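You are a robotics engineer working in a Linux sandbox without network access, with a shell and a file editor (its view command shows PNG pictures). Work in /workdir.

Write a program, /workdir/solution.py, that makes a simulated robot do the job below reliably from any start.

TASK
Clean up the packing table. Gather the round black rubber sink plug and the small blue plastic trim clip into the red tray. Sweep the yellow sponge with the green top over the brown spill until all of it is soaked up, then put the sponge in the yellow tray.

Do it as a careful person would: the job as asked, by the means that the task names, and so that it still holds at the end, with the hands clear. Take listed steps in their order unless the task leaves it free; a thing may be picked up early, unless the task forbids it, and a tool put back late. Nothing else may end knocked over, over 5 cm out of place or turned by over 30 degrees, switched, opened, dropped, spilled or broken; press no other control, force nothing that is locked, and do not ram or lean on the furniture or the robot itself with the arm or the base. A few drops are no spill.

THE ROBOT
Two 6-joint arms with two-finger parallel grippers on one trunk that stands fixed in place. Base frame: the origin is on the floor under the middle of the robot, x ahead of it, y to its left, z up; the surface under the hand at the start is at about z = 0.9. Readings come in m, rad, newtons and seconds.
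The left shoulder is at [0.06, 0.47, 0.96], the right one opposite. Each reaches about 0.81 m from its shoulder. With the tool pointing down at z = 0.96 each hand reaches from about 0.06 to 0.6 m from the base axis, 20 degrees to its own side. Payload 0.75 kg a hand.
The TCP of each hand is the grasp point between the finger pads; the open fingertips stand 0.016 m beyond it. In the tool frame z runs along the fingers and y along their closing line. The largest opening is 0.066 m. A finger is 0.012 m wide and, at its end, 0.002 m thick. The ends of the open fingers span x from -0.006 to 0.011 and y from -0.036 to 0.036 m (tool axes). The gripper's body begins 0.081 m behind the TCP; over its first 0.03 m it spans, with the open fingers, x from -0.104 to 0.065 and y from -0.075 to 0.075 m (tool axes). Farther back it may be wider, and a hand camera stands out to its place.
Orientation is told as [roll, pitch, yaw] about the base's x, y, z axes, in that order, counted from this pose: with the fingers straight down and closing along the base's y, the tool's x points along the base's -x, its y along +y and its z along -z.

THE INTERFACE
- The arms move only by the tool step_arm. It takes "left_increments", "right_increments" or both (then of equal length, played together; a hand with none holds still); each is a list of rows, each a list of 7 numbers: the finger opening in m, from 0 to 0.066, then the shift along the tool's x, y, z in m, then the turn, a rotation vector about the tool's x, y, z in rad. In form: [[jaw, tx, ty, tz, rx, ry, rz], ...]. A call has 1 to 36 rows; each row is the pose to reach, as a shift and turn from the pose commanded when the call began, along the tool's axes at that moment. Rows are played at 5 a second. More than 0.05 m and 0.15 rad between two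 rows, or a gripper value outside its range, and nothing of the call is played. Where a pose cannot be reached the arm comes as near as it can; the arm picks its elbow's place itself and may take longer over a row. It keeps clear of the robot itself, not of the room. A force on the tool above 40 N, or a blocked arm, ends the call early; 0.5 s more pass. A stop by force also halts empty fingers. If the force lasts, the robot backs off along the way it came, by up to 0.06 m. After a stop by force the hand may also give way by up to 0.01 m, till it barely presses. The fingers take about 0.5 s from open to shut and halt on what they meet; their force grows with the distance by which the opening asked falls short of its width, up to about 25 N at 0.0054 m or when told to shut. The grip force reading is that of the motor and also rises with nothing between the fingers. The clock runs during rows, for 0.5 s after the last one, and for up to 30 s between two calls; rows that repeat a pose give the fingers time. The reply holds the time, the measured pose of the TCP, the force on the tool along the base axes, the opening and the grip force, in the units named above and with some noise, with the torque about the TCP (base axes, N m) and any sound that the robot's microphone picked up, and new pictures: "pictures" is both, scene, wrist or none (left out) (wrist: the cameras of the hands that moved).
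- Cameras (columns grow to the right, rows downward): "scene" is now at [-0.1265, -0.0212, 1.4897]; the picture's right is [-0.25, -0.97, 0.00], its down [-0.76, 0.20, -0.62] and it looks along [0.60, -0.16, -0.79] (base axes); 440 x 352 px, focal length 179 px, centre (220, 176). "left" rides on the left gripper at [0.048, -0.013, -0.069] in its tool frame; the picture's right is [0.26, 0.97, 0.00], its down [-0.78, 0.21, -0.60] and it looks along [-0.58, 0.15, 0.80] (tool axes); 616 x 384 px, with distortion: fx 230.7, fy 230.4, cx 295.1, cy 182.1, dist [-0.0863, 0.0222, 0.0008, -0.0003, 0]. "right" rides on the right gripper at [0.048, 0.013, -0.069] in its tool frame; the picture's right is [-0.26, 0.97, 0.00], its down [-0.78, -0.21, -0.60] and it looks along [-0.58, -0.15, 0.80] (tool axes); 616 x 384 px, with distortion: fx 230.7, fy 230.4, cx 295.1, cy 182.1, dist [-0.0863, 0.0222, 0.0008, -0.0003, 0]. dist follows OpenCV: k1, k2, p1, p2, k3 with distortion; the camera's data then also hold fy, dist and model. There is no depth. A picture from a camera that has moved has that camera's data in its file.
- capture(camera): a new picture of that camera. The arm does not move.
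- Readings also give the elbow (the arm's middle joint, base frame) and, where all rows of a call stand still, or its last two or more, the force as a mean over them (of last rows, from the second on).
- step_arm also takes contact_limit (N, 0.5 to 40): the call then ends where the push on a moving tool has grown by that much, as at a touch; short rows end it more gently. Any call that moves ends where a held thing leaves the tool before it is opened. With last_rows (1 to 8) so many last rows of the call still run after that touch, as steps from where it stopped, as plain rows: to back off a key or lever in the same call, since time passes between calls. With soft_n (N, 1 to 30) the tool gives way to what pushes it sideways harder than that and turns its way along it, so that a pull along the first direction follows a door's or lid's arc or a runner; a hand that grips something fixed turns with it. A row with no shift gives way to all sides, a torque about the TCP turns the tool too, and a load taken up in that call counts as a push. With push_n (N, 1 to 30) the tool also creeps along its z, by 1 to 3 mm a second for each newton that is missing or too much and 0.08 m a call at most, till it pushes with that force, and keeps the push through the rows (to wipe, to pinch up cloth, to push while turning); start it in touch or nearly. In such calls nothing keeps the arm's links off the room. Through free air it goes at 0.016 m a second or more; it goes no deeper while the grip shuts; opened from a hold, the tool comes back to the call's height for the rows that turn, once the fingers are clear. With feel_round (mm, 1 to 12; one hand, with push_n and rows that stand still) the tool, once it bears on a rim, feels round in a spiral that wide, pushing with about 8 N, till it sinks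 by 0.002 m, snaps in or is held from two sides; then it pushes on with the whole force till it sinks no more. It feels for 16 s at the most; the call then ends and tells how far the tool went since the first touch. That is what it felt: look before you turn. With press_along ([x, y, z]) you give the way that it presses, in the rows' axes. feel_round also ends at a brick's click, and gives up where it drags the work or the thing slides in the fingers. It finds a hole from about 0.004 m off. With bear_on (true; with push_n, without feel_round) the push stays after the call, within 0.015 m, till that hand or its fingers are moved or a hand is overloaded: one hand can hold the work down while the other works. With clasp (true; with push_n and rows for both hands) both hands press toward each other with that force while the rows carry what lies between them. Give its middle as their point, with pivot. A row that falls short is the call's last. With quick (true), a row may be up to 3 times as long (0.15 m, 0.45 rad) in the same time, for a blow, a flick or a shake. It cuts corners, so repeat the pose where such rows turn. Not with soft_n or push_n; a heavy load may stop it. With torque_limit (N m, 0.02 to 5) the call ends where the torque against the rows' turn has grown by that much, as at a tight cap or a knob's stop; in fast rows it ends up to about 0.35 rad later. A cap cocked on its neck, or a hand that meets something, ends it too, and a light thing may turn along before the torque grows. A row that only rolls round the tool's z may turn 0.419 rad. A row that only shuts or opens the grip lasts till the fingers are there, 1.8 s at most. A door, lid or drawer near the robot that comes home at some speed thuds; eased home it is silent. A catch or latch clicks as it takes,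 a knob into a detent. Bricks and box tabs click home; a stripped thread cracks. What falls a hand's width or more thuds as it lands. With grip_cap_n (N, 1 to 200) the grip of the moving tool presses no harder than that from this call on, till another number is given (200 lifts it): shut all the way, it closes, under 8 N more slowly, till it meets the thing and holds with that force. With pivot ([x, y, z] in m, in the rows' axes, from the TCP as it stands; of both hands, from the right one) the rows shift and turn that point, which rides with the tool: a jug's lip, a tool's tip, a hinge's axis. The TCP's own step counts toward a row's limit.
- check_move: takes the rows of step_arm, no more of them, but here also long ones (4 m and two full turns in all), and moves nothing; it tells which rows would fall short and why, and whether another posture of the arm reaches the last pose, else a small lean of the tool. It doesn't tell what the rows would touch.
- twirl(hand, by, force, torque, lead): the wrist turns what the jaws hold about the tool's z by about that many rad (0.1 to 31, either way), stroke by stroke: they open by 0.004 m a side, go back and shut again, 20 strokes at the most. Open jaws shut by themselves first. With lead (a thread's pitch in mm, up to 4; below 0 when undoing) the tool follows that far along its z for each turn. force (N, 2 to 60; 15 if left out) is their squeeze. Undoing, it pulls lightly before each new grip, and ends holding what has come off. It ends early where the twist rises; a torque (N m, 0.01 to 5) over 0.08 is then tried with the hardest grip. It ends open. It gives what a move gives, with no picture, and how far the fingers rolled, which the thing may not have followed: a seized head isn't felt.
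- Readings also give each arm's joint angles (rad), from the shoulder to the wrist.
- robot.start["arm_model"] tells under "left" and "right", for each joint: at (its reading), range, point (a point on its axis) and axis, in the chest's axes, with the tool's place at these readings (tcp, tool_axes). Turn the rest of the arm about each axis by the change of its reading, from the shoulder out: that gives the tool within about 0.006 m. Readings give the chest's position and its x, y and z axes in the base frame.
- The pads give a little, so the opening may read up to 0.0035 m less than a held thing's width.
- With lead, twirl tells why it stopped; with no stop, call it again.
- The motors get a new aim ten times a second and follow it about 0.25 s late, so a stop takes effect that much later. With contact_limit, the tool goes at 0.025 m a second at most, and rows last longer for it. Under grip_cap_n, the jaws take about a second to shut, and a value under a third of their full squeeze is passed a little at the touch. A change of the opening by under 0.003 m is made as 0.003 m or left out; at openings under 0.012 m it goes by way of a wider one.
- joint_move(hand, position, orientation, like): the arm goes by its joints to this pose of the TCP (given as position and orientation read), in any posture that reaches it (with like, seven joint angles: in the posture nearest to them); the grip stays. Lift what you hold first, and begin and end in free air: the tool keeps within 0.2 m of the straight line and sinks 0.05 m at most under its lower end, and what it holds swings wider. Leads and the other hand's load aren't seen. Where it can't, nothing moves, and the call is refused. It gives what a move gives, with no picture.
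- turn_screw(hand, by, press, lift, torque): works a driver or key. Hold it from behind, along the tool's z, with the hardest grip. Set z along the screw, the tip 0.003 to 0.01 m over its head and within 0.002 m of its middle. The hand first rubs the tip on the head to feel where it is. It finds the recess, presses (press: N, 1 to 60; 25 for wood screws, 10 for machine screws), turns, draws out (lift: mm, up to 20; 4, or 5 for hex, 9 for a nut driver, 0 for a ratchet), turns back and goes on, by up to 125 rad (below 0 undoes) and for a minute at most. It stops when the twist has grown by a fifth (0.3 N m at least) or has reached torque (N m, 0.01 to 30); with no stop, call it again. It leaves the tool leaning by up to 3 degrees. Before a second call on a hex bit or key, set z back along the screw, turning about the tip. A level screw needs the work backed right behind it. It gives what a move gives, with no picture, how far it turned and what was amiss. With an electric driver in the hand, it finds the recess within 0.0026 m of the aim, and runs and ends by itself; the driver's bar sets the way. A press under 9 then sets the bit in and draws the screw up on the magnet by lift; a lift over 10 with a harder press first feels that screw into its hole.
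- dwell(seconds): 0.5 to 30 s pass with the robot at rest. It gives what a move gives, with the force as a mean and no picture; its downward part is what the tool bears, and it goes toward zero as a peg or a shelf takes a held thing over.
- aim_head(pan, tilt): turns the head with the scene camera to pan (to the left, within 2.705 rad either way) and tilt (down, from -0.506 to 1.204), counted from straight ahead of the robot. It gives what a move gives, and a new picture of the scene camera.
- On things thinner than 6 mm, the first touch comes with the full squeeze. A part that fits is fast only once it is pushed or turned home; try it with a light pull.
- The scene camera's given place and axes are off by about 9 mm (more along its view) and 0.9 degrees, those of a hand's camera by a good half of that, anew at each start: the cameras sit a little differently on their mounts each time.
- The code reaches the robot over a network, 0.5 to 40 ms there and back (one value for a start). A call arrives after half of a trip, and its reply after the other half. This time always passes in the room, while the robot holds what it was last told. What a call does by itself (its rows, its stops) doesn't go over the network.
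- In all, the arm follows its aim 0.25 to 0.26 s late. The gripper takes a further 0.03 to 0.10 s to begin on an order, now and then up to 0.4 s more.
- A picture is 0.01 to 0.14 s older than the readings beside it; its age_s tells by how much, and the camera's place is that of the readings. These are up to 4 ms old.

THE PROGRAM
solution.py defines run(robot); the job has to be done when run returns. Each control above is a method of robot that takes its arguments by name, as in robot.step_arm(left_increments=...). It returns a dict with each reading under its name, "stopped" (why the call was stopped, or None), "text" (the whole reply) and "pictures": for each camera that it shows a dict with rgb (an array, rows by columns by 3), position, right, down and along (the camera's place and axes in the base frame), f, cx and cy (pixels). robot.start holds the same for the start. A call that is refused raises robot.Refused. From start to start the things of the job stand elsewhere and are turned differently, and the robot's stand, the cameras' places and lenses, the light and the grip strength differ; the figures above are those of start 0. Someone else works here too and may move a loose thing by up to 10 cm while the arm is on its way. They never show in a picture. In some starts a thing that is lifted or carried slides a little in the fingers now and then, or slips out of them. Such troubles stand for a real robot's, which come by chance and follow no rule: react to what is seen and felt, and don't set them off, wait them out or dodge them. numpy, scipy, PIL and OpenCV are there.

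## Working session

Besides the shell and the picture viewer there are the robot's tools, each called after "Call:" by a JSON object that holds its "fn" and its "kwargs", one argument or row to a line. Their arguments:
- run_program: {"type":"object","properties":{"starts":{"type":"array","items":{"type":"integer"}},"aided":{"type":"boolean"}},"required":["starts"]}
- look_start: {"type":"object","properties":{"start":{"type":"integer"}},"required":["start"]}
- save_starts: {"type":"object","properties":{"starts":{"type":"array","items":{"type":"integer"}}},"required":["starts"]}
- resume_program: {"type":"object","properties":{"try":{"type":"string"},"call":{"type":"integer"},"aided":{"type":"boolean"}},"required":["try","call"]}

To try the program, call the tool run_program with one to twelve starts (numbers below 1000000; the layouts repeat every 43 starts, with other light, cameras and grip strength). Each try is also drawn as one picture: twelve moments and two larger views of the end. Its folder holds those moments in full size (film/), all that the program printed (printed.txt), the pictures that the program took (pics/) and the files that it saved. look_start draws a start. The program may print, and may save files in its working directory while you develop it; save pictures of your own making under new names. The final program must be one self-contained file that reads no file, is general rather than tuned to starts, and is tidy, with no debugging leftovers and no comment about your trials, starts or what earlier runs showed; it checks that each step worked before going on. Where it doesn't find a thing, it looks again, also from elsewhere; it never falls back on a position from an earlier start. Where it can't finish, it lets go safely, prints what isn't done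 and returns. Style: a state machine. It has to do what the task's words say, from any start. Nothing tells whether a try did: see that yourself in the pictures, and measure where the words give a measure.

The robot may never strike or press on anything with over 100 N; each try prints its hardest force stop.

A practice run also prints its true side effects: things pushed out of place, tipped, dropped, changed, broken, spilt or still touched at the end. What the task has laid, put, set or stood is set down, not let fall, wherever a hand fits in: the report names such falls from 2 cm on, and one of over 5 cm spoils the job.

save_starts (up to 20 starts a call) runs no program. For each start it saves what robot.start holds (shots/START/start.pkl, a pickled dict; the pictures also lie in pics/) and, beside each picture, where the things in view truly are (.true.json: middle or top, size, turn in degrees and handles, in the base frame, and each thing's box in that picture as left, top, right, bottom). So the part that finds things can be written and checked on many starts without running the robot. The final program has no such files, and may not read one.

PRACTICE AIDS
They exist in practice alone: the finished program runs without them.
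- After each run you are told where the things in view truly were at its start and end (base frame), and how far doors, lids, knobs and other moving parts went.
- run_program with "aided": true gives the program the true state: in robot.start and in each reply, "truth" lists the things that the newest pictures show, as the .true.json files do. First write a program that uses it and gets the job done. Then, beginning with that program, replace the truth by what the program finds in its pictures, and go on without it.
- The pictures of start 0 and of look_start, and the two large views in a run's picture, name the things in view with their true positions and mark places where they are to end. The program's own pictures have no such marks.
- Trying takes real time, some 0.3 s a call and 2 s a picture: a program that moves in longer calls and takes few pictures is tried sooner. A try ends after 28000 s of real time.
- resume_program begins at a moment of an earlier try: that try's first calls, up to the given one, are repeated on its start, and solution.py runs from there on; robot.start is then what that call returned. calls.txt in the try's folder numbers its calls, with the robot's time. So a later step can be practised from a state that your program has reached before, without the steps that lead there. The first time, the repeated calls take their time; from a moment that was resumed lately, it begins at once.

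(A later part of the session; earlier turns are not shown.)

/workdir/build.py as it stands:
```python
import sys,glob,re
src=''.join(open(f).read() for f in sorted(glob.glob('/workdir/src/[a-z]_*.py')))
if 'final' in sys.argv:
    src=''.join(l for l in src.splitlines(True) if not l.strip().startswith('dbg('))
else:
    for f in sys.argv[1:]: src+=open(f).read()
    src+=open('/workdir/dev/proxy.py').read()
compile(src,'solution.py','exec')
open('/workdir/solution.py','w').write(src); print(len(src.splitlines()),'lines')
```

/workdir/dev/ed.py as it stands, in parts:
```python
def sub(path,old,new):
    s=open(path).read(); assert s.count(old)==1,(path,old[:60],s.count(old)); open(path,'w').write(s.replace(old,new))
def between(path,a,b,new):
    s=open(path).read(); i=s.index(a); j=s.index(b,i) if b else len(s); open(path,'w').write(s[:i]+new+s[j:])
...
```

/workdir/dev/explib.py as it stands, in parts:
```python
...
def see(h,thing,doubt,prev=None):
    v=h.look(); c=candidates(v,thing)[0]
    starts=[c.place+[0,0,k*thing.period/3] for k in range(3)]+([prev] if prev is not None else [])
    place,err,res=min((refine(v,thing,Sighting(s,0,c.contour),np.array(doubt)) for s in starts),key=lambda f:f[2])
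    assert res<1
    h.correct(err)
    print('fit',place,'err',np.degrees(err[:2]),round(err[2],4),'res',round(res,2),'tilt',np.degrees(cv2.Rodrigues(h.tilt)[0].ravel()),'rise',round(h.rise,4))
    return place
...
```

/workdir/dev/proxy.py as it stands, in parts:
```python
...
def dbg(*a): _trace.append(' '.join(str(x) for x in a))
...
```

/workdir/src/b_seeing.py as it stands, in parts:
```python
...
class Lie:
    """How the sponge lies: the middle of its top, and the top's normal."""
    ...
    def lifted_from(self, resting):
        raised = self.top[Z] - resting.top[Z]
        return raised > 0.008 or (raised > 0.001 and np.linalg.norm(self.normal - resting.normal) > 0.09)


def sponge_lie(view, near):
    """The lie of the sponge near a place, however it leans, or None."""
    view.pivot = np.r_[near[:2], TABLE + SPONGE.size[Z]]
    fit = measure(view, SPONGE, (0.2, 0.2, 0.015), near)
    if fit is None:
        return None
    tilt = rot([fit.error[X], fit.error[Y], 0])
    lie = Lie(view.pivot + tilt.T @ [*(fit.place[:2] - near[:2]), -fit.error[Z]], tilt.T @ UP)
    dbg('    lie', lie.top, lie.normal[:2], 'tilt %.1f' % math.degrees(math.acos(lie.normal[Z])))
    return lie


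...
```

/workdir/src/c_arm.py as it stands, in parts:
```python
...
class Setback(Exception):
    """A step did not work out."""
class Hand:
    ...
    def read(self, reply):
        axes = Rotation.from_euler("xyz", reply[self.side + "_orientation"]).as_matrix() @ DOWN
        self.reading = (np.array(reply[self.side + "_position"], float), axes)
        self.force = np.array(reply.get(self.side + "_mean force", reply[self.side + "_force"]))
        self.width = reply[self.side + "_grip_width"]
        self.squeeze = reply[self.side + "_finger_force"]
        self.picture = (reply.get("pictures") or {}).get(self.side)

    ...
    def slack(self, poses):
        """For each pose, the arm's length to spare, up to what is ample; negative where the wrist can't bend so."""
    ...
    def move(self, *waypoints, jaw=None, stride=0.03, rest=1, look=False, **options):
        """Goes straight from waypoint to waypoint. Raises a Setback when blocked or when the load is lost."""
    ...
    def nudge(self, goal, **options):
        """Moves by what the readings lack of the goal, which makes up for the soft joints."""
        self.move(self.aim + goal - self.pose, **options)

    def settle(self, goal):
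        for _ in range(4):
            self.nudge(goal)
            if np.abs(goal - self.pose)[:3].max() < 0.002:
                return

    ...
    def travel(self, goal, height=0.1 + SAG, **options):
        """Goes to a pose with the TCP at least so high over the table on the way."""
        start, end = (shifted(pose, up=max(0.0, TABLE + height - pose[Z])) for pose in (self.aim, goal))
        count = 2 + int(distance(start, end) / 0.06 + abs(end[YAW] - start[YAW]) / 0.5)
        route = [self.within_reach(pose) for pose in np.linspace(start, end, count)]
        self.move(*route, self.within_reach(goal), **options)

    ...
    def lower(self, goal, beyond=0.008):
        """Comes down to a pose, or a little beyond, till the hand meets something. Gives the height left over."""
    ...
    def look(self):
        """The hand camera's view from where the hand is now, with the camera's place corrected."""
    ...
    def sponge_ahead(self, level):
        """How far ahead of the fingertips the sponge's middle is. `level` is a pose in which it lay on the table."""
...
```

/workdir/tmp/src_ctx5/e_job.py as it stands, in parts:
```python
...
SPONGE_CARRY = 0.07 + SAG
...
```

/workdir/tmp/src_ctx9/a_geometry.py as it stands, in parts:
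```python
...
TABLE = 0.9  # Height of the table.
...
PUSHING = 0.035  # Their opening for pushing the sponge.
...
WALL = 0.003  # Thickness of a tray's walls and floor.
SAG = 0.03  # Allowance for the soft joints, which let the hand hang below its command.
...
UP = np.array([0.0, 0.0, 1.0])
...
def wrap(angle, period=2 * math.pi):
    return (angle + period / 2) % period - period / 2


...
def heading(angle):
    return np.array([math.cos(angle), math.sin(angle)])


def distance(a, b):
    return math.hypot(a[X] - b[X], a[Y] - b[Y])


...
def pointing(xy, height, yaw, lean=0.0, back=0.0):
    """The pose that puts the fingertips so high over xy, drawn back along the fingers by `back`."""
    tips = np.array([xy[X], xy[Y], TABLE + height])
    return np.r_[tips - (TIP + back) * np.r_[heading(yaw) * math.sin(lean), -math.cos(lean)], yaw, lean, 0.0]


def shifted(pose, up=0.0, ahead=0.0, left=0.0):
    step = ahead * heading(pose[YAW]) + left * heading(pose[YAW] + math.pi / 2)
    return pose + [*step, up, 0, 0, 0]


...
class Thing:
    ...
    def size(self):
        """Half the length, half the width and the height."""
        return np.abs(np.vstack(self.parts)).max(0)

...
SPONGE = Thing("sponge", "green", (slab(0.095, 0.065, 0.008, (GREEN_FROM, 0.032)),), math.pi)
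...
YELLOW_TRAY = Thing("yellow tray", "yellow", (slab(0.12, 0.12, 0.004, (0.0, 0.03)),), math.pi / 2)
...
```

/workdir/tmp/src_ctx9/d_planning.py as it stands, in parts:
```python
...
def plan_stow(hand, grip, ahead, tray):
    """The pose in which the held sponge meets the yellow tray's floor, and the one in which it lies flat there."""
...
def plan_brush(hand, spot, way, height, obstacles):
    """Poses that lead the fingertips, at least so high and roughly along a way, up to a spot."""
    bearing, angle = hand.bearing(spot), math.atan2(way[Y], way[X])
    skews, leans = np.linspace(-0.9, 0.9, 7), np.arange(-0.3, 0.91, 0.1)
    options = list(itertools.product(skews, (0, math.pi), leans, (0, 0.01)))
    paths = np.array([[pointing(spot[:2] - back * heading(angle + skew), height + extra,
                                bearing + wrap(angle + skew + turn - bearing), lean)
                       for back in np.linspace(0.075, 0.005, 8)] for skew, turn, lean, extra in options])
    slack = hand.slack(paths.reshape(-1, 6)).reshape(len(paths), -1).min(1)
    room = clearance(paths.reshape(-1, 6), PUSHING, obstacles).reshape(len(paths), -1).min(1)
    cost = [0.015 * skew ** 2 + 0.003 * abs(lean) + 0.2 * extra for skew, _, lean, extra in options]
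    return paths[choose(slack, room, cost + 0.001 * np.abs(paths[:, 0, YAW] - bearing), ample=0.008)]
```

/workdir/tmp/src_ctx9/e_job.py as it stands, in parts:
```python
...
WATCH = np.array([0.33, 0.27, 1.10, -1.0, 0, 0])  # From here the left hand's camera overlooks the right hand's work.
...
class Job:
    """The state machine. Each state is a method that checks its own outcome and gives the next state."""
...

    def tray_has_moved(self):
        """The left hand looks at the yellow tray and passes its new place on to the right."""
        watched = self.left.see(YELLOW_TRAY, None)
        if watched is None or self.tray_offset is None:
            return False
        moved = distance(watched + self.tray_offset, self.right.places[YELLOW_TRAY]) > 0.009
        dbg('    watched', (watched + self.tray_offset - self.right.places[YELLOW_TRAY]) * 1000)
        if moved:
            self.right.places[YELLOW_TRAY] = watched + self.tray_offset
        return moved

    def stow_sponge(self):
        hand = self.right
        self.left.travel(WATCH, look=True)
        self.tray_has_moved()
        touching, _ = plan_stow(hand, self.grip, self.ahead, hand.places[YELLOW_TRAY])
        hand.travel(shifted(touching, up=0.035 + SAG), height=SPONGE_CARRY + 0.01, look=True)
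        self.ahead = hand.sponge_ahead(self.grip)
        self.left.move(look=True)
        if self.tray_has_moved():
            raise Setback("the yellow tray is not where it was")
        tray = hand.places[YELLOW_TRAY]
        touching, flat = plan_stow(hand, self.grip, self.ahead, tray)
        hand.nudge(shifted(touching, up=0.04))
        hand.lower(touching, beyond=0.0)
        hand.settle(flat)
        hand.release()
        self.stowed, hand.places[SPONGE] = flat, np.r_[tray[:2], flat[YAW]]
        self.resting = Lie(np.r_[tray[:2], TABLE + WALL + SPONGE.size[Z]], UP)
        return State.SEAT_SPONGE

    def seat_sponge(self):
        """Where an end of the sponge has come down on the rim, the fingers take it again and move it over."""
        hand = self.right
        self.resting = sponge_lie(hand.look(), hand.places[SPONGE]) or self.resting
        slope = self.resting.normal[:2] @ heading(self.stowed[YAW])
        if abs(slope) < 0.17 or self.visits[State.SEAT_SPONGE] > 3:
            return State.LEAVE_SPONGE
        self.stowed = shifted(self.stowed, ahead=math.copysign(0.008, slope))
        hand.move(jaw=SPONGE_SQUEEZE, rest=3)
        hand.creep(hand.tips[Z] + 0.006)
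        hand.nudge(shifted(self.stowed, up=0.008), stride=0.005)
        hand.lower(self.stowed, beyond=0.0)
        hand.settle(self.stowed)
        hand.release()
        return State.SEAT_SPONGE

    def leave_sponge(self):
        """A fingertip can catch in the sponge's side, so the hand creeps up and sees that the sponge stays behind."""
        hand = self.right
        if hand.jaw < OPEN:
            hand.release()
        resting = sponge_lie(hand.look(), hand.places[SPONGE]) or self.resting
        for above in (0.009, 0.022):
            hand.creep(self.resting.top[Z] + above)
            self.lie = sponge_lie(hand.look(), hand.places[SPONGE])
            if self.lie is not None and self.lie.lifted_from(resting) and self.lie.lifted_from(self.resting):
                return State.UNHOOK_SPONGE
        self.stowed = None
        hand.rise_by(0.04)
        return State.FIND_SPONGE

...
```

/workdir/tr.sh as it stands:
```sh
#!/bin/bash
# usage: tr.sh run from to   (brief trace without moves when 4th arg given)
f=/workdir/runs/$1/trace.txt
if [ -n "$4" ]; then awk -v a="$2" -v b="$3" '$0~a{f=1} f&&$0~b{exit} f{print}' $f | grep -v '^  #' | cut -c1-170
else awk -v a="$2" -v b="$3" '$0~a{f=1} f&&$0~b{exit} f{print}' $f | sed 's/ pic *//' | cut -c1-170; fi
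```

```bash
cd /workdir; ./tr.sh 066_start366 'STATE STOW' 'STATE FREE' | grep -v "choose" | cut -c1-140 | sed -n '8,62p' | grep -v "F=.*w=0.06[56]. ff=0.[01]$" ; ./tr.sh 066_start366 'STATE LEAVE' 'STATE LEVEL' | grep '#' | cut -c1-100 | tail -8; ls runs/066_start366/pics | grep png | sed -n '38,60p' | tr '\n' ' '
```

```text
  #117 l t=210.7 n=1 p=[0.3326, 0.2651, 1.0881] o=[0.002, 0.059, -0.995] F=[7.69, -7.18, 2.52] w=0.066 ff=0.1
    fit yellow tray [ 0.6654 -0.1186  1.8088] err [0.1 0.1] 0.0001 match 0.50 misfit 0.37 shown 0.97 belied 0.01
    see yellow tray  [ 0.6654 -0.1186  1.8088] twist [-2.6 -0.4 -0.1] rise 0.0068
    watched [  -3.1275    1.8719 1579.8797]
  #118 r t=211.7 n=2 p=[0.6182, -0.1241, 0.9749] o=[-0.042, -0.611, 0.311] F=[-21.7, -15.7, -5.3] w=0.0456 ff=6.7
  #119 r t=212.9 n=3 p=[0.6188, -0.1237, 0.9567] o=[-0.04, -0.612, 0.314] F=[12.01, 8.88, 5.12] w=0.0456 ff=5.7
  #120 r t=214.1 n=3 p=[0.6185, -0.1238, 0.9466] o=[-0.037, -0.614, 0.312] F=[21.77, 15.97, 6.59] w=0.0456 ff=6.3
  #121 r t=215.2 n=3 p=[0.6178, -0.125, 0.9421] o=[-0.035, -0.611, 0.307] F=[20.43, 15.96, 7.55] w=0.0456 ff=6.4
  #122 r t=216.3 n=3 p=[0.6179, -0.1251, 0.9401] o=[-0.035, -0.614, 0.307] F=[20.31, 16.66, 8.09] w=0.0456 ff=6.2
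  #123 r t=217.4 n=3 p=[0.6184, -0.1252, 0.9386] o=[-0.033, -0.616, 0.309] F=[18.63, 15.34, 8.5] w=0.0456 ff=6.7
  #124 r t=218.5 n=3 p=[0.6183, -0.1256, 0.9358] o=[-0.031, -0.618, 0.307] F=[18.99, 15.27, 8.94] w=0.0456 ff=5.4
    lowered, off [ 0.0001 -0.0001  0.0009 -0.004   0.012   0.0093]
  #125 r t=219.4 n=2 p=[0.6191, -0.127, 0.9406] o=[-0.037, -0.614, 0.302] F=[-21.1, -15.2, 1.3] w=0.0456 ff=6.7
  #126 r t=220.3 n=2 p=[0.6199, -0.1262, 0.9368] o=[-0.038, -0.616, 0.305] F=[-15.5, -10.7, 6.6] w=0.0456 ff=5.9
  #127 r t=221.2 n=2 p=[0.6205, -0.125, 0.9333] o=[-0.038, -0.614, 0.312] F=[-6.4, -3.6, 10.1] w=0.0452 ff=6.3
  #128 r t=222.1 n=2 p=[0.6196, -0.1249, 0.9305] o=[-0.042, -0.604, 0.312] F=[-9.6, -7.7, 5.4] w=0.0452 ff=4.7
  #129 r t=223.4 n=3 p=[0.6196, -0.1255, 0.9257] o=[-0.043, -0.597, 0.311] F=[-1.32, -1.29, 7.28] w=0.066 ff=0.1
STATE SEAT_SPONGE
  #130 r t=224.1 n=1 p=[0.6196, -0.1255, 0.9257] o=[-0.043, -0.597, 0.311] F=[0.64, 0.34, 8.13] w=0.066 ff=0.0
STATE LEAVE_SPONGE
  #131 r t=225.5 n=4 p=[0.6193, -0.1256, 0.9258] o=[-0.042, -0.596, 0.307] F=[-1.1, -2.6, 4.4] w=0.066 ff=0.1
  #132 r t=226.8 n=4 p=[0.6175, -0.1271, 0.9262] o=[-0.051, -0.581, 0.311] F=[-13.6, -10.6, -0.4] w=0.066 ff=0.0
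  #133 r t=228.1 n=4 p=[0.6164, -0.1279, 0.9265] o=[-0.056, -0.572, 0.318] F=[-21.1, -14.8, -3.9] w=0.066 ff=0.1
  #134 r t=229.4 n=4 p=[0.6161, -0.128, 0.9293] o=[-0.056, -0.569, 0.316] F=[-9.0, -7.0, -1.3] w=0.066 ff=0.1
  #135 r t=230.7 n=4 p=[0.6155, -0.1279, 0.9293] o=[-0.057, -0.566, 0.321] F=[-10.5, -7.9, -3.7] w=0.066 ff=0.1
  #136 r t=232.0 n=4 p=[0.6161, -0.1272, 0.9351] o=[-0.058, -0.567, 0.323] F=[-17.0, -12.8, -5.2] w=0.066 ff=0.0
  #137 r t=233.3 n=4 p=[0.6164, -0.1269, 0.9355] o=[-0.056, -0.571, 0.324] F=[-0.4, 0.0, -2.2] w=0.066 ff=0.0
  #138 r t=234.7 n=4 p=[0.617, -0.1267, 0.9357] o=[-0.058, -0.574, 0.325] F=[18.6, 13.1, 0.6] w=0.066 ff=0.0
  #139 r t=236.0 n=4 p=[0.6166, -0.1272, 0.9379] o=[-0.059, -0.573, 0.323] F=[-7.8, -6.2, -6.8] w=0.066 ff=0.0
  #140 r t=237.3 n=4 p=[0.6159, -0.1263, 0.9395] o=[-0.056, -0.569, 0.326] F=[19.1, 14.7, 0.5] w=0.066 ff=0.0
  #141 r t=238.6 n=4 p=[0.6165, -0.1268, 0.9414] o=[-0.059, -0.578, 0.331] F=[19.0, 12.9, -2.1] w=0.066 ff=0.1
  #142 r t=239.9 n=4 p=[0.617, -0.1257, 0.9483] o=[-0.054, -0.592, 0.332] F=[26.5, 20.1, 0.8] w=0.066 ff=0.1
  #143 r t=241.2 n=4 p=[0.6162, -0.1264, 0.9489] o=[-0.054, -0.587, 0.335] F=[-0.4, 0.0, -8.7] w=0.066 ff=0.1
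  #144 r t=242.5 n=4 p=[0.6164, -0.1269, 0.9522] o=[-0.057, -0.59, 0.337] F=[1.0, 0.0, -8.3] w=0.066 ff=0.0
  #145 r t=243.8 n=4 p=[0.6165, -0.1268, 0.9597] o=[-0.054, -0.602, 0.335] F=[3.2, 2.4, -8.1] w=0.066 ff=0.1
  #146 r t=244.5 n=1 p=[0.6166, -0.1268, 0.9602] o=[-0.054, -0.602, 0.335] F=[3.53, 2.27, -7.23] w=0.066 ff=0.0
  #147 r t=245.9 n=4 p=[0.6169, -0.1263, 0.9679] o=[-0.047, -0.62, 0.332] F=[27.8, 19.7, 2.7] w=0.066 ff=0.1
  #148 r t=247.2 n=4 p=[0.6171, -0.127, 0.9702] o=[-0.052, -0.623, 0.334] F=[16.0, 10.6, -2.1] w=0.066 ff=0.1
  #149 r t=247.9 n=1 p=[0.6171, -0.1269, 0.9705] o=[-0.052, -0.623, 0.334] F=[15.75, 10.75, -1.84] w=0.066 ff=0.0
  #150 r t=249.0 n=3 p=[0.6177, -0.1257, 1.0106] o=[-0.035, -0.694, 0.342] F=[17.6, 13.2, 0.1] w=0.066 ff=0.0
STATE FIND_SPONGE
  #151 r t=250.9 n=7 p=[0.5596, -0.1675, 1.0502] o=[-0.047, -0.459, 0.565] F=[18.39, 12.24, 3.65] w=0.066 ff=0.0
    fit sponge [ 0.4897 -0.1768  1.8943] err [ 23.9 -23.2] -0.0308 match 0.20 misfit 0.38 shown 0.04 belied 0.31
    rough (np.float64(0.8311764705882353), Lie(top=array([ 0.5982, -0.1869,  0.9325]), normal=array([ 0.4226, -0.9063,  0.    ])))
  #152 r t=254.6 n=5 p=[0.5417, -0.2173, 1.0596] o=[-0.038, -0.293, 0.499] F=[3.84, 2.38, -6.32] w=0.066 ff=0.1
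    fit sponge [ 0.5797 -0.2328  1.5153] err [79.1 34.3] -0.0127 match 0.20 misfit 0.73 shown 0.91 belied 0.09
    rough (np.float64(0.9260969976905312), Lie(top=array([ 0.5749, -0.1946,  0.9475]), normal=array([ 0.342 , -0.9397,  0.    ])))
STATE LEVEL_SPONGE
  #153 r t=261.1 n=16 p=[0.5667, -0.247, 1.0364] o=[-0.101, -0.499, 1.655] F=[-25.3, -5.7, -9.1] w=0.035 ff=0.1
  #154 r t=262.2 n=3 p=[0.5689, -0.2473, 1.0261] o=[-0.08, -0.487, 1.651] F=[-25.74, -6.86, -8.52] w=0.035 ff=0.0
  #155 r t=263.3 n=3 p=[0.569, -0.2459, 1.016] o=[-0.066, -0.482, 1.651] F=[-8.32, -2.38, 0.59] w=0.035 ff=0.0
  #156 r t=264.4 n=3 p=[0.5679, -0.2465, 1.0025] o=[-0.056, -0.478, 1.653] F=[10.26, 2.43, 6.29] w=0.035 ff=0.1
  #157 r t=265.6 n=3 p=[0.5689, -0.2468, 0.9868] o=[-0.054, -0.476, 1.644] F=[17.55, 4.56, 4.89] w=0.035 ff=0.0
  #158 r t=266.7 n=3 p=[0.5675, -0.248, 0.967] o=[-0.052, -0.471, 1.642] F=[25.52, 6.37, 2.18] w=0.035 ff=0.0
  #159 r t=267.8 n=3 p=[0.5685, -0.2478, 0.9661] o=[-0.061, -0.473, 1.649] F=[19.84, 5.31, 1.45] w=0.035 ff=0.1
  #145 r t=243.8 n=4 p=[0.6165, -0.1268, 0.9597] o=[-0.054, -0.602, 0.335] F=[3.2, 2.4, -8.1] w=0.06
  #146 r t=244.5 n=1 p=[0.6166, -0.1268, 0.9602] o=[-0.054, -0.602, 0.335] F=[3.53, 2.27, -7.23] w=0
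  #147 r t=245.9 n=4 p=[0.6169, -0.1263, 0.9679] o=[-0.047, -0.62, 0.332] F=[27.8, 19.7, 2.7] w=0.06
  #148 r t=247.2 n=4 p=[0.6171, -0.127, 0.9702] o=[-0.052, -0.623, 0.334] F=[16.0, 10.6, -2.1] w=0.0
  #149 r t=247.9 n=1 p=[0.6171, -0.1269, 0.9705] o=[-0.052, -0.623, 0.334] F=[15.75, 10.75, -1.84] w
  #150 r t=249.0 n=3 p=[0.6177, -0.1257, 1.0106] o=[-0.035, -0.694, 0.342] F=[17.6, 13.2, 0.1] w=0.0
  #151 r t=250.9 n=7 p=[0.5596, -0.1675, 1.0502] o=[-0.047, -0.459, 0.565] F=[18.39, 12.24, 3.65] w=
  #152 r t=254.6 n=5 p=[0.5417, -0.2173, 1.0596] o=[-0.038, -0.293, 0.499] F=[3.84, 2.38, -6.32] w=0
105_right.png 106_right.png 107_right.png 115_right.png 138_right.png 139_left.png 142_left.png 143_right.png 144_left.png 158_right.png 176_right.png 179_right.png 181_right.png 182_right.png 207_right.png 236_right.png 237_right.png 252_right.png 254_right.png 256_right.png 257_right.png 258_right.png 259_right.png 
```

```bash
cd /workdir; cat > dev/strip.py <<'E'
import sys
from PIL import Image,ImageDraw
run,ns=sys.argv[1],sys.argv[2:]
o=Image.new('RGB',(4*308,192*-(-len(ns)//4)))
for i,n in enumerate(ns):
    im=Image.open(f'/workdir/runs/{run}/pics/{n}.png').convert('RGB').resize((308,192)); ImageDraw.Draw(im).text((2,2),n,fill=(255,0,255)); o.paste(im,(308*(i%4),192*(i//4)))
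o.save('/workdir/tmp/b.png')
E
python3 dev/strip.py 066_start366 143_right 158_right 176_right 179_right 181_right 182_right 207_right 236_right
```

```text
(no output)
```

View /workdir/tmp/b.png

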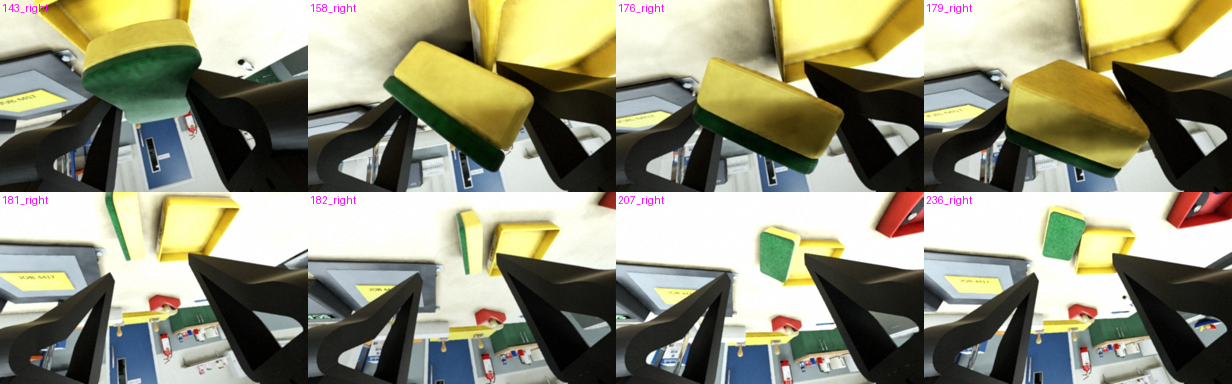

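```bash
cd /workdir; python3 - <<'E'
exec(open('/workdir/dev/ed.py').read())
sub(B,'''def sponge_lie(view, near):''','''STOWED = Lie(UP * (TABLE + WALL + SPONGE.size[Z]), UP)  # Flat on a tray's floor.


def sponge_lie(view, near):''')
sub(J,'''        self.resting = Lie(np.r_[tray[:2], TABLE + WALL + SPONGE.size[Z]], UP)
''','''        self.resting = STOWED
''')
sub(J,'''        self.resting = sponge_lie(hand.look(), hand.places[SPONGE]) or self.resting
        slope''','''        lie = sponge_lie(hand.look(), hand.places[SPONGE])
        self.resting = STOWED if lie is None or lie.top[Z] < STOWED.top[Z] - 0.002 else lie
        slope''')
sub(J,'''            if self.lie is not None and self.lie.lifted_from(resting) and self.lie.lifted_from(self.resting):
''','''            if self.lie is not None and all(self.lie.lifted_from(lie) for lie in (resting, self.resting, STOWED)):
''')
between(J,'    def tray_has_moved(self):','        hand.settle(flat)\n','''    def tray_has_moved(self, by=0.009):
        """The left hand looks at the yellow tray and passes its new place on to the right."""
        self.left.move(look=True)
        watched = self.left.see(YELLOW_TRAY, None)
        if watched is None or self.tray_offset is None:
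            return False
        moved = distance(watched + self.tray_offset, self.right.places[YELLOW_TRAY]) > by
        dbg('    watched', (watched + self.tray_offset - self.right.places[YELLOW_TRAY]) * 1000)
        if moved:
            self.right.places[YELLOW_TRAY] = watched + self.tray_offset
        return moved

    def stow_sponge(self):
        hand = self.right
        self.left.travel(WATCH)
        self.tray_has_moved()
        touching, _ = plan_stow(hand, self.grip, self.ahead, hand.places[YELLOW_TRAY])
        hand.travel(shifted(touching, up=0.035 + SAG), height=SPONGE_CARRY + 0.01, look=True)
        self.ahead = hand.sponge_ahead(self.grip)
        if self.tray_has_moved():
            raise Setback("the yellow tray is not where it was")
        tray = hand.places[YELLOW_TRAY]
        touching, flat = plan_stow(hand, self.grip, self.ahead, tray)
        hand.nudge(shifted(touching, up=0.04))
        hand.lower(touching, beyond=0.0)
        if self.tray_has_moved(by=0.025):
            raise Setback("the yellow tray is no longer under the sponge")
''')
between(P,'    options = list(itertools.product(skews, (0, math.pi)','    slack = hand.slack(paths.reshape(-1, 6))','''    options = list(itertools.product(skews, range(4), leans, (0, 0.01)))
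    paths = np.array([[pointing(spot[:2] - back * heading(angle + skew), height + extra,
                                bearing + wrap(angle + skew + quarter * math.pi / 2 - bearing), lean)
                       for back in np.linspace(0.075, 0.005, 8) + quarter % 2 * PUSHING / 2]
                      for skew, quarter, lean, extra in options])
''')
sub(P,"cost = [0.015 * skew ** 2 + 0.003 * abs(lean) + 0.2 * extra for skew, _, lean, extra in options]",
"""cost = [0.015 * skew ** 2 + 0.005 * (quarter % 2) + 0.003 * abs(lean) + 0.2 * extra
            for skew, quarter, lean, extra in options]""")
E
cat dev/ed.py; sed -n '/def tray_has_moved/,/def leave_sponge/p' src/e_job.py | tail -32; tail -18 src/d_planning.py; cat dev/explib.py; cat dev/exp22.py; grep -n "^19[0-9]\|^20[0-9]" runs/066_start357/calls.txt | cut -c1-100
```

```text
def sub(path,old,new):
    s=open(path).read(); assert s.count(old)==1,(path,old[:60],s.count(old)); open(path,'w').write(s.replace(old,new))
def between(path,a,b,new):
    s=open(path).read(); i=s.index(a); j=s.index(b,i) if b else len(s); open(path,'w').write(s[:i]+new+s[j:])
A='/workdir/src/a_geometry.py'; J='/workdir/src/e_job.py'; P='/workdir/src/d_planning.py'; B='/workdir/src/b_seeing.py'; C='/workdir/src/c_arm.py'
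        if self.tray_has_moved():
            raise Setback("the yellow tray is not where it was")
        tray = hand.places[YELLOW_TRAY]
        touching, flat = plan_stow(hand, self.grip, self.ahead, tray)
        hand.nudge(shifted(touching, up=0.04))
        hand.lower(touching, beyond=0.0)
        if self.tray_has_moved(by=0.025):
            raise Setback("the yellow tray is no longer under the sponge")
        hand.settle(flat)
        hand.release()
        self.stowed, hand.places[SPONGE] = flat, np.r_[tray[:2], flat[YAW]]
        self.resting = STOWED
        return State.SEAT_SPONGE

    def seat_sponge(self):
        """Where an end of the sponge has come down on the rim, the fingers take it again and move it over."""
        hand = self.right
        lie = sponge_lie(hand.look(), hand.places[SPONGE])
        self.resting = STOWED if lie is None or lie.top[Z] < STOWED.top[Z] - 0.002 else lie
        slope = self.resting.normal[:2] @ heading(self.stowed[YAW])
        if abs(slope) < 0.17 or self.visits[State.SEAT_SPONGE] > 3:
            return State.LEAVE_SPONGE
        self.stowed = shifted(self.stowed, ahead=math.copysign(0.008, slope))
        hand.move(jaw=SPONGE_SQUEEZE, rest=3)
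        hand.creep(hand.tips[Z] + 0.006)
        hand.nudge(shifted(self.stowed, up=0.008), stride=0.005)
        hand.lower(self.stowed, beyond=0.0)
        hand.settle(self.stowed)
        hand.release()
        return State.SEAT_SPONGE

    def leave_sponge(self):
    best = choose(hand.slack(poses), clearance(poses, PUSHING, obstacles), np.array(costs), ample=0.006)
    return poses[best], steps[best]


def plan_brush(hand, spot, way, height, obstacles):
    """Poses that lead the fingertips, at least so high and roughly along a way, up to a spot."""
    bearing, angle = hand.bearing(spot), math.atan2(way[Y], way[X])
    skews, leans = np.linspace(-0.9, 0.9, 7), np.arange(-0.3, 0.91, 0.1)
    options = list(itertools.product(skews, range(4), leans, (0, 0.01)))
    paths = np.array([[pointing(spot[:2] - back * heading(angle + skew), height + extra,
                                bearing + wrap(angle + skew + quarter * math.pi / 2 - bearing), lean)
                       for back in np.linspace(0.075, 0.005, 8) + quarter % 2 * PUSHING / 2]
                      for skew, quarter, lean, extra in options])
    slack = hand.slack(paths.reshape(-1, 6)).reshape(len(paths), -1).min(1)
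    room = clearance(paths.reshape(-1, 6), PUSHING, obstacles).reshape(len(paths), -1).min(1)
    cost = [0.015 * skew ** 2 + 0.005 * (quarter % 2) + 0.003 * abs(lean) + 0.2 * extra
            for skew, quarter, lean, extra in options]
    return paths[choose(slack, room, cost + 0.001 * np.abs(paths[:, 0, YAW] - bearing), ample=0.008)]


def truth(r,name):
    return [t for t in r['truth'] if t['name']==name][0]
def see(h,thing,doubt,prev=None):
    v=h.look(); c=candidates(v,thing)[0]
    starts=[c.place+[0,0,k*thing.period/3] for k in range(3)]+([prev] if prev is not None else [])
    place,err,res=min((refine(v,thing,Sighting(s,0,c.contour),np.array(doubt)) for s in starts),key=lambda f:f[2])
    assert res<1
    h.correct(err)
    print('fit',place,'err',np.degrees(err[:2]),round(err[2],4),'res',round(res,2),'tilt',np.degrees(cv2.Rodrigues(h.tilt)[0].ravel()),'rise',round(h.rise,4))
    return place
def over(h,place,tipz,lean,along=0.0,side=0.0):
    b=h.bearing(place); yaw=b+wrap(place[2]-b,math.pi)
    pose=np.r_[place[:2]+along*heading(yaw)+side*heading(yaw+math.pi/2),TABLE+tipz,yaw,lean,0]
    pose[:3]-=tool_axes(pose)[:,2]*0.016
    return pose
def tr(robot,name='sponge'):
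    for n,k,r in robot.log[::-1]:
        if r.get('pictures'):
            t=[t for t in r['truth'] if t['name']==name]
            if t: print('   TRUE',{a:b for a,b in t[0].items() if a in('centre','size','turn','turn_deg','tilt','top')})
            return
def spill(v):
    r,g,b=cv2.split(v.image)
    m=(r>0.85)&(r-b>0.13)&(r-g>0.2*(r-b))&(r-g<0.6*(r-b))&(b>0.45)
    m=cv2.morphologyEx(m.astype(np.uint8),cv2.MORPH_OPEN,np.ones((3,3)))
    n,lab,st,ce=cv2.connectedComponentsWithStats(m)
    out=[]
    for k in range(1,n):
        vv,uu=np.nonzero(lab==k); xy=v.on_table(np.c_[uu,vv])
        c=xy.mean(0)
        if 0.28<c[0]<0.55 and abs(c[1])<0.15: out.append((len(uu),c,np.ptp(xy,axis=0)))
    return sorted(out,key=lambda o:-o[0])
def grab(robot,R,lean=0.2,side=0.001):
    s=np.array(truth(robot.start,'sponge')['centre'])
    R.look()
    R.move(np.r_[s[:2]+[-0.03,0.02],1.10,0.4,0,0],look=True,jaw=OPEN); R.look()
    R.move(np.r_[s[:2]+[-0.02,0],1.05,0.7,0,0],look=True); R.look()
    print('cal',R.calibrate(),R.mount)
    p=see(R,SPONGE,[0.05,0.05,0.005])
    R.move(over(R,p,0.08,lean,-0.03),look=True,rest=2); p=see(R,SPONGE,[0.02,0.02,0.003],p)
    sp=spill(R.look()); print(sp)
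    R.move(over(R,p,0.05,lean,-0.075,side),over(R,p,0.018,lean,-0.075,side))
    for along in (-0.07,-0.065):
        g=over(R,p,0.012,lean,along,side); R.move(R.aim+g-R.pose)
    p=see(R,SPONGE,[0.02,0.02,0.003],p)
    for along in (-0.06,-0.054,-0.048,-0.04,-0.03,-0.015,0.002):
        g=over(R,p,0.012,lean,along,side); R.move(R.aim+g-R.pose)
    return p,sp

_init=Job.__init__
def _i(self,robot):
    _init(self,robot); self.goals=[PLUG,CLIP]
Job.__init__=_i
```

```bash
cd /workdir; tail -3 runs/066_start357/calls.txt | cut -c1-120; cat > dev/exp24.py <<'E'

_init=Job.__init__
def _i(self,robot):
    _init(self,robot); self.goals=[SPONGE]
Job.__init__=_i
E
python3 build.py dev/exp24.py
```

```text
182 334.4 s step_arm
183 341.4 s step_arm
184 344.5 s step_arm
1588 lines
```

Call:
{"fn": "resume_program", "kwargs": {
  "try": "066_start357",
  "call": 184,
  "aided": true
}}

```text
start 357: the program ran to its end; ended at 455 s after 63 calls; force stops 0; side effects: none; picture: runs/067_start357/film.png
truly, at the start (base frame, m): trim clip middle [0.262, 0.181, 0.909], turned -55.0 degrees; parts tray middle [0.382, 0.145, 0.92], turned 92.0 degrees; sink plug middle [0.51, 0.198, 0.91], turned -119.0 degrees; sponge middle [0.424, -0.292, 0.916]; parts tray middle [0.666, -0.196, 0.915], turned -8.0 degrees; brake pad box middle [0.38, -0.45, 0.937], turned -86.0 degrees
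truly, at the end (base frame, m): parts tray middle [0.374, 0.144, 0.92], turned 94.0 degrees; sink plug middle [0.39, 0.123, 0.914], turned -132.0 degrees; sponge middle [0.668, -0.214, 0.92]; parts tray middle [0.664, -0.215, 0.915], turned -7.0 degrees; brake pad box middle [0.38, -0.45, 0.937], turned -86.0 degrees; fuel filter box middle [0.38, -0.63, 0.97], turned -98.0 degrees
truly, parts that move: top packing table drawer slides from 0 (shut) to 336 (open) mm: 0 at the start, 0 to 0 on the way, 0 at the end; second packing table drawer slides from 0 (shut) to 336 (open) mm: 0 at the start, 0 to 0 on the way, 0 at the end
The job is done.
```

```bash
cd /workdir; python3 build.py; grep STATE runs/067_start357/trace.txt | cut -c7- | tr '\n' ' '
```

```text
1583 lines
SURVEY FIND_TRAY FIND_SPONGE LEVEL_SPONGE FIND_SPONGE LEVEL_SPONGE FIND_SPONGE WITHDRAW 
```

Call:
{"fn": "run_program", "kwargs": {
  "starts": [368,369,370,371,372,373,374,375,376,377,378,379]
}}

```text
start 368: the program ran to its end; ended at 266 s after 147 calls; force stops 0; side effects: none; picture: runs/068_start368/film.png
truly, at the start (base frame, m): trim clip middle [0.508, 0.309, 0.909], turned 138.0 degrees; parts tray middle [0.375, 0.093, 0.92], turned 33.0 degrees; sink plug middle [0.629, 0.077, 0.91], turned 65.0 degrees; sponge middle [0.362, -0.218, 0.916]; parts tray middle [0.634, -0.143, 0.915], turned -92.0 degrees; brake pad box middle [0.43, -0.4, 0.937], turned -86.0 degrees
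truly, at the end (base frame, m): trim clip middle [0.354, 0.114, 0.913], turned 132.0 degrees; parts tray middle [0.374, 0.095, 0.92], turned 33.0 degrees; sink plug middle [0.391, 0.094, 0.914], turned 90.0 degrees; sponge middle [0.643, -0.144, 0.92]; parts tray middle [0.634, -0.143, 0.915], turned -92.0 degrees; fuel filter box middle [0.43, -0.58, 0.97], turned -98.0 degrees; brake pad box middle [0.43, -0.4, 0.937], turned -86.0 degrees; parts tray middle [0.42, -0.8, 0.93], turned -90.0 degrees
truly, parts that move: top packing table drawer slides from 0 (shut) to 336 (open) mm: 0 at the start, 0 to 0 on the way, 0 at the end; scanner clear key slides from 0 (shut) to 4 (open) mm: -0 at the start, -0 to -0 on the way, -0 at the end; second packing table drawer slides from 0 (shut) to 336 (open) mm: 0 at the start, 0 to 0 on the way, 0 at the end
The job is done.

start 369: the program ran to its end; ended at 282 s after 168 calls; force stops 0; side effects: none; picture: runs/068_start369/film.png
truly, at the start (base frame, m): trim clip middle [0.534, 0.175, 0.909], turned 143.0 degrees; parts tray middle [0.404, 0.092, 0.92], turned -123.0 degrees; sink plug middle [0.494, 0.27, 0.91], turned -140.0 degrees; sponge middle [0.374, -0.249, 0.916]; parts tray middle [0.552, -0.193, 0.915], turned -170.0 degrees; brake pad box middle [0.43, -0.4, 0.937], turned -86.0 degrees
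truly, at the end (base frame, m): trim clip middle [0.391, 0.114, 0.913], turned 153.0 degrees; parts tray middle [0.406, 0.096, 0.92], turned -123.0 degrees; sink plug middle [0.414, 0.075, 0.914], turned 168.0 degrees; sponge middle [0.551, -0.192, 0.92]; parts tray middle [0.552, -0.193, 0.915], turned -170.0 degrees; fuel filter box middle [0.43, -0.58, 0.97], turned -98.0 degrees; brake pad box middle [0.43, -0.4, 0.937], turned -86.0 degrees; parts tray middle [0.42, -0.8, 0.93], turned -90.0 degrees
truly, parts that move: top packing table drawer slides from 0 (shut) to 336 (open) mm: 0 at the start, 0 to 0 on the way, 0 at the end; scanner clear key slides from 0 (shut) to 4 (open) mm: -0 at the start, -0 to -0 on the way, -0 at the end; second packing table drawer slides from 0 (shut) to 336 (open) mm: 0 at the start, 0 to 0 on the way, 0 at the end
PICK_PART: the trim clip is not where it was
The job is done.

start 370: the program ran to its end; ended at 297 s after 173 calls; force stops 0; side effects: none; picture: runs/068_start370/film.png
truly, at the start (base frame, m): trim clip middle [0.428, 0.298, 0.909], turned 86.0 degrees; parts tray middle [0.421, 0.144, 0.92], turned -158.0 degrees; sink plug middle [0.546, 0.17, 0.91], turned -168.0 degrees; sponge middle [0.387, -0.178, 0.916]; parts tray middle [0.547, -0.08, 0.915], turned -100.0 degrees; brake pad box middle [0.38, -0.35, 0.937], turned -86.0 degrees
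truly, at the end (base frame, m): trim clip middle [0.404, 0.166, 0.913], turned 115.0 degrees; parts tray middle [0.422, 0.146, 0.92], turned -157.0 degrees; sink plug middle [0.441, 0.14, 0.914], turned -158.0 degrees; sponge middle [0.546, -0.079, 0.92]; parts tray middle [0.547, -0.08, 0.915], turned -100.0 degrees; fuel filter box middle [0.38, -0.53, 0.97], turned -98.0 degrees; brake pad box middle [0.38, -0.35, 0.937], turned -86.0 degrees; parts tray middle [0.37, -0.75, 0.93], turned -90.0 degrees
truly, parts that move: top packing table drawer slides from 0 (shut) to 336 (open) mm: 0 at the start, 0 to 0 on the way, 0 at the end; second packing table drawer slides from 0 (shut) to 336 (open) mm: 0 at the start, 0 to 0 on the way, 0 at the end
PICK_PART: the sink plug is not where it was
The job is done.

start 371: the program ran to its end; ended at 298 s after 173 calls; force stops 0; side effects: none; picture: runs/068_start371/film.png
truly, at the start (base frame, m): trim clip middle [0.327, 0.188, 0.909], turned 85.0 degrees; parts tray middle [0.396, 0.082, 0.92], turned -172.0 degrees; sink plug middle [0.702, 0.094, 0.91], turned -43.0 degrees; sponge middle [0.348, -0.189, 0.916]; parts tray middle [0.584, -0.227, 0.915], turned -29.0 degrees; brake pad box middle [0.43, -0.4, 0.937], turned -86.0 degrees
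truly, at the end (base frame, m): trim clip middle [0.384, 0.114, 0.909], turned 126.0 degrees; parts tray middle [0.4, 0.082, 0.92], turned -172.0 degrees; sink plug middle [0.406, 0.074, 0.914], turned -52.0 degrees; sponge middle [0.594, -0.14, 0.92]; parts tray middle [0.595, -0.137, 0.915], turned -29.0 degrees; fuel filter box middle [0.43, -0.58, 0.97], turned -98.0 degrees; brake pad box middle [0.43, -0.4, 0.937], turned -86.0 degrees; parts tray middle [0.42, -0.8, 0.93], turned -90.0 degrees
truly, parts that move: top packing table drawer slides from 0 (shut) to 336 (open) mm: 0 at the start, 0 to 0 on the way, 0 at the end; scanner clear key slides from 0 (shut) to 4 (open) mm: -0 at the start, -0 to -0 on the way, -0 at the end; second packing table drawer slides from 0 (shut) to 336 (open) mm: 0 at the start, 0 to 0 on the way, 0 at the end
SET_DOWN_PART: the trim clip slipped out of the fingers
FIND_TRAY: the yellow tray is not where it was
The job is done.

start 372: the program ran to its end; ended at 441 s after 236 calls; force stops 2, the hardest at 40 N; side effects: none; picture: runs/068_start372/film.png
truly, at the start (base frame, m): parts tray middle [0.483, -0.137, 0.92], turned 96.0 degrees; sink plug middle [0.644, -0.133, 0.91], turned 51.0 degrees; sponge middle [0.415, -0.392, 0.916]; parts tray middle [0.676, -0.3, 0.915], turned -136.0 degrees; brake pad box middle [0.43, -0.6, 0.937], turned -86.0 degrees
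truly, at the end (base frame, m): trim clip middle [0.476, -0.129, 0.913], turned -158.0 degrees; parts tray middle [0.49, -0.129, 0.92], turned 92.0 degrees; sink plug middle [0.506, -0.101, 0.914], turned 73.0 degrees; sponge middle [0.671, -0.306, 0.92]; parts tray middle [0.675, -0.3, 0.915], turned -136.0 degrees; brake pad box middle [0.43, -0.6, 0.937], turned -86.0 degrees; fuel filter box middle [0.43, -0.78, 0.97], turned -98.0 degrees
truly, parts that move: top packing table drawer slides from 0 (shut) to 336 (open) mm: 0 at the start, 0 to 0 on the way, 0 at the end; second packing table drawer slides from 0 (shut) to 336 (open) mm: 0 at the start, 0 to 0 on the way, 0 at the end
WIPE: the right arm was stopped on its way
WIPE: the right arm was stopped on its way
The job is done.

start 373: the program ran to its end; ended at 264 s after 140 calls; force stops 0; side effects: none; picture: runs/068_start373/film.png
truly, at the start (base frame, m): trim clip middle [0.385, 0.239, 0.909], turned 73.0 degrees; parts tray middle [0.41, 0.031, 0.92], turned 170.0 degrees; sink plug middle [0.562, 0.122, 0.91], turned 87.0 degrees; sponge middle [0.411, -0.287, 0.916]; parts tray middle [0.6, -0.174, 0.915], turned -83.0 degrees; brake pad box middle [0.38, -0.45, 0.937], turned -86.0 degrees
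truly, at the end (base frame, m): trim clip middle [0.387, 0.033, 0.913], turned 166.0 degrees; parts tray middle [0.414, 0.033, 0.92], turned 170.0 degrees; sink plug middle [0.429, 0.011, 0.914], turned 128.0 degrees; sponge middle [0.605, -0.175, 0.92]; parts tray middle [0.6, -0.174, 0.915], turned -83.0 degrees; brake pad box middle [0.38, -0.45, 0.937], turned -86.0 degrees; fuel filter box middle [0.38, -0.63, 0.97], turned -98.0 degrees
truly, parts that move: top packing table drawer slides from 0 (shut) to 336 (open) mm: 0 at the start, 0 to 0 on the way, 0 at the end; second packing table drawer slides from 0 (shut) to 336 (open) mm: 0 at the start, 0 to 0 on the way, 0 at the end
PICK_PART: the sink plug is not where it was
The job is done.

start 374: the program ran to its end; ended at 284 s after 159 calls; force stops 0; side effects: none; picture: runs/068_start374/film.png
truly, at the start (base frame, m): trim clip middle [0.49, 0.33, 0.909], turned 170.0 degrees; parts tray middle [0.404, 0.085, 0.92], turned -24.0 degrees; sink plug middle [0.691, 0.277, 0.91], turned -131.0 degrees; sponge middle [0.334, -0.215, 0.916]; parts tray middle [0.661, -0.062, 0.915], turned -58.0 degrees; brake pad box middle [0.43, -0.4, 0.937], turned -86.0 degrees
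truly, at the end (base frame, m): trim clip middle [0.387, 0.104, 0.913], turned 158.0 degrees; parts tray middle [0.407, 0.087, 0.92], turned -24.0 degrees; sink plug middle [0.42, 0.073, 0.914], turned 177.0 degrees; sponge middle [0.667, -0.062, 0.92]; parts tray middle [0.661, -0.062, 0.915], turned -58.0 degrees; fuel filter box middle [0.43, -0.58, 0.97], turned -98.0 degrees; brake pad box middle [0.43, -0.4, 0.937], turned -86.0 degrees; parts tray middle [0.42, -0.8, 0.93], turned -90.0 degrees
truly, parts that move: top packing table drawer slides from 0 (shut) to 336 (open) mm: 0 at the start, 0 to 0 on the way, 0 at the end; second packing table drawer slides from 0 (shut) to 336 (open) mm: 0 at the start, 0 to 0 on the way, 0 at the end
PICK_PART: the sink plug is not where it was
The job is done.

start 375: the program ran to its end; ended at 292 s after 170 calls; force stops 0; side effects: none; picture: runs/068_start375/film.png
truly, at the start (base frame, m): trim clip middle [0.445, 0.239, 0.909], turned 156.0 degrees; parts tray middle [0.547, 0.018, 0.92], turned 15.0 degrees; sink plug middle [0.53, 0.232, 0.91], turned 170.0 degrees; sponge middle [0.496, -0.258, 0.916]; parts tray middle [0.654, -0.143, 0.915], turned -27.0 degrees; brake pad box middle [0.43, -0.4, 0.937], turned -86.0 degrees
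truly, at the end (base frame, m): trim clip middle [0.546, 0.03, 0.913], turned 87.0 degrees; parts tray middle [0.553, 0.026, 0.92], turned 17.0 degrees; sink plug middle [0.579, 0.009, 0.914], turned 144.0 degrees; sponge middle [0.656, -0.143, 0.92]; parts tray middle [0.654, -0.143, 0.915], turned -27.0 degrees; fuel filter box middle [0.43, -0.58, 0.97], turned -98.0 degrees; brake pad box middle [0.43, -0.4, 0.937], turned -86.0 degrees; parts tray middle [0.42, -0.8, 0.93], turned -90.0 degrees
truly, parts that move: top packing table drawer slides from 0 (shut) to 336 (open) mm: 0 at the start, 0 to 0 on the way, 0 at the end; scanner clear key slides from 0 (shut) to 4 (open) mm: -0 at the start, -0 to -0 on the way, -0 at the end; second packing table drawer slides from 0 (shut) to 336 (open) mm: 0 at the start, 0 to 0 on the way, 0 at the end
The job is done.

start 376: the program ran to its end; ended at 271 s after 154 calls; force stops 0; side effects: none; picture: runs/068_start376/film.png
truly, at the start (base frame, m): trim clip middle [0.357, 0.131, 0.909], turned -132.0 degrees; parts tray middle [0.488, -0.023, 0.92], turned -179.0 degrees; sink plug middle [0.584, 0.175, 0.91], turned 59.0 degrees; sponge middle [0.358, -0.223, 0.916]; parts tray middle [0.66, -0.186, 0.915], turned 0.0 degrees; brake pad box middle [0.38, -0.45, 0.937], turned -86.0 degrees
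truly, at the end (base frame, m): trim clip middle [0.475, -0.023, 0.913], turned -102.0 degrees; parts tray middle [0.484, -0.022, 0.92], turned 180.0 degrees; sink plug middle [0.51, -0.05, 0.914], turned 36.0 degrees; sponge middle [0.662, -0.184, 0.92]; parts tray middle [0.66, -0.186, 0.915], turned 0.0 degrees; brake pad box middle [0.38, -0.45, 0.937], turned -86.0 degrees; fuel filter box middle [0.38, -0.63, 0.97], turned -98.0 degrees
truly, parts that move: top packing table drawer slides from 0 (shut) to 336 (open) mm: 0 at the start, 0 to 0 on the way, 0 at the end; scanner clear key slides from 0 (shut) to 4 (open) mm: -0 at the start, -0 to -0 on the way, -0 at the end; second packing table drawer slides from 0 (shut) to 336 (open) mm: 0 at the start, 0 to 0 on the way, 0 at the end
PICK_PART: the sink plug is not where it was
The job is done.

start 377: the program ran to its end; ended at 389 s after 223 calls; force stops 0; side effects: none; picture: runs/068_start377/film.png
truly, at the start (base frame, m): trim clip middle [0.299, 0.245, 0.909], turned 65.0 degrees; parts tray middle [0.412, 0.266, 0.92], turned -97.0 degrees; sink plug middle [0.672, 0.252, 0.91], turned -129.0 degrees; sponge middle [0.381, -0.195, 0.916]; parts tray middle [0.58, -0.117, 0.917], turned -95.0 degrees; brake pad box middle [0.38, -0.35, 0.937], turned -86.0 degrees
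truly, at the end (base frame, m): trim clip middle [0.422, 0.265, 0.909], turned 1.0 degrees; parts tray middle [0.438, 0.266, 0.92], turned -81.0 degrees; sink plug middle [0.466, 0.246, 0.914], turned -147.0 degrees; sponge middle [0.582, -0.116, 0.922]; parts tray middle [0.58, -0.117, 0.917], turned -96.0 degrees; fuel filter box middle [0.38, -0.53, 0.97], turned -98.0 degrees; brake pad box middle [0.38, -0.35, 0.937], turned -86.0 degrees; parts tray middle [0.37, -0.75, 0.93], turned -90.0 degrees
truly, parts that move: top packing table drawer slides from 0 (shut) to 336 (open) mm: 0 at the start, 0 to 0 on the way, 0 at the end; scanner clear key slides from 0 (shut) to 4 (open) mm: -0 at the start, -0 to -0 on the way, -0 at the end; second packing table drawer slides from 0 (shut) to 336 (open) mm: 0 at the start, 0 to 0 on the way, 0 at the end
SET_DOWN_PART: the trim clip slipped out of the fingers
The job is done.

start 378: the program ran to its end; ended at 281 s after 167 calls; force stops 0; side effects: none; picture: runs/068_start378/film.png
truly, at the start (base frame, m): parts tray middle [0.349, 0.093, 0.92], turned 67.0 degrees; sink plug middle [0.584, 0.188, 0.91], turned -32.0 degrees; sponge middle [0.293, -0.179, 0.916]; parts tray middle [0.519, -0.181, 0.915], turned -93.0 degrees; brake pad box middle [0.38, -0.4, 0.937], turned -86.0 degrees
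truly, at the end (base frame, m): trim clip middle [0.336, 0.111, 0.913], turned -28.0 degrees; parts tray middle [0.355, 0.095, 0.92], turned 66.0 degrees; sink plug middle [0.363, 0.074, 0.914], turned -71.0 degrees; sponge middle [0.522, -0.152, 0.92]; parts tray middle [0.519, -0.174, 0.915], turned -93.0 degrees; fuel filter box middle [0.38, -0.58, 0.97], turned -98.0 degrees; brake pad box middle [0.38, -0.4, 0.937], turned -86.0 degrees; parts tray middle [0.37, -0.8, 0.93], turned -90.0 degrees
truly, parts that move: top packing table drawer slides from 0 (shut) to 336 (open) mm: 0 at the start, 0 to 0 on the way, 0 at the end; scanner clear key slides from 0 (shut) to 4 (open) mm: -0 at the start, -0 to -0 on the way, -0 at the end; second packing table drawer slides from 0 (shut) to 336 (open) mm: 0 at the start, 0 to 0 on the way, 0 at the end
The job is done.

start 379: the program ran to its end; ended at 263 s after 150 calls; force stops 0; side effects: none; picture: runs/068_start379/film.png
truly, at the start (base frame, m): trim clip middle [0.447, 0.26, 0.909], turned -55.0 degrees; parts tray middle [0.47, 0.025, 0.92], turned -100.0 degrees; sink plug middle [0.528, 0.168, 0.91], turned 153.0 degrees; sponge middle [0.337, -0.236, 0.916]; parts tray middle [0.587, -0.204, 0.915], turned 81.0 degrees; brake pad box middle [0.43, -0.45, 0.937], turned -86.0 degrees
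truly, at the end (base frame, m): trim clip middle [0.459, 0.036, 0.913], turned -20.0 degrees; parts tray middle [0.472, 0.03, 0.92], turned -101.0 degrees; sink plug middle [0.489, 0.006, 0.914], turned 132.0 degrees; sponge middle [0.586, -0.201, 0.92]; parts tray middle [0.587, -0.204, 0.915], turned 81.0 degrees; brake pad box middle [0.43, -0.45, 0.937], turned -86.0 degrees; fuel filter box middle [0.43, -0.63, 0.97], turned -98.0 degrees
truly, parts that move: top packing table drawer slides from 0 (shut) to 336 (open) mm: 0 at the start, 0 to 0 on the way, 0 at the end; second packing table drawer slides from 0 (shut) to 336 (open) mm: 0 at the start, 0 to 0 on the way, 0 at the end
PICK_PART: the trim clip is not where it was
The job is done.
```

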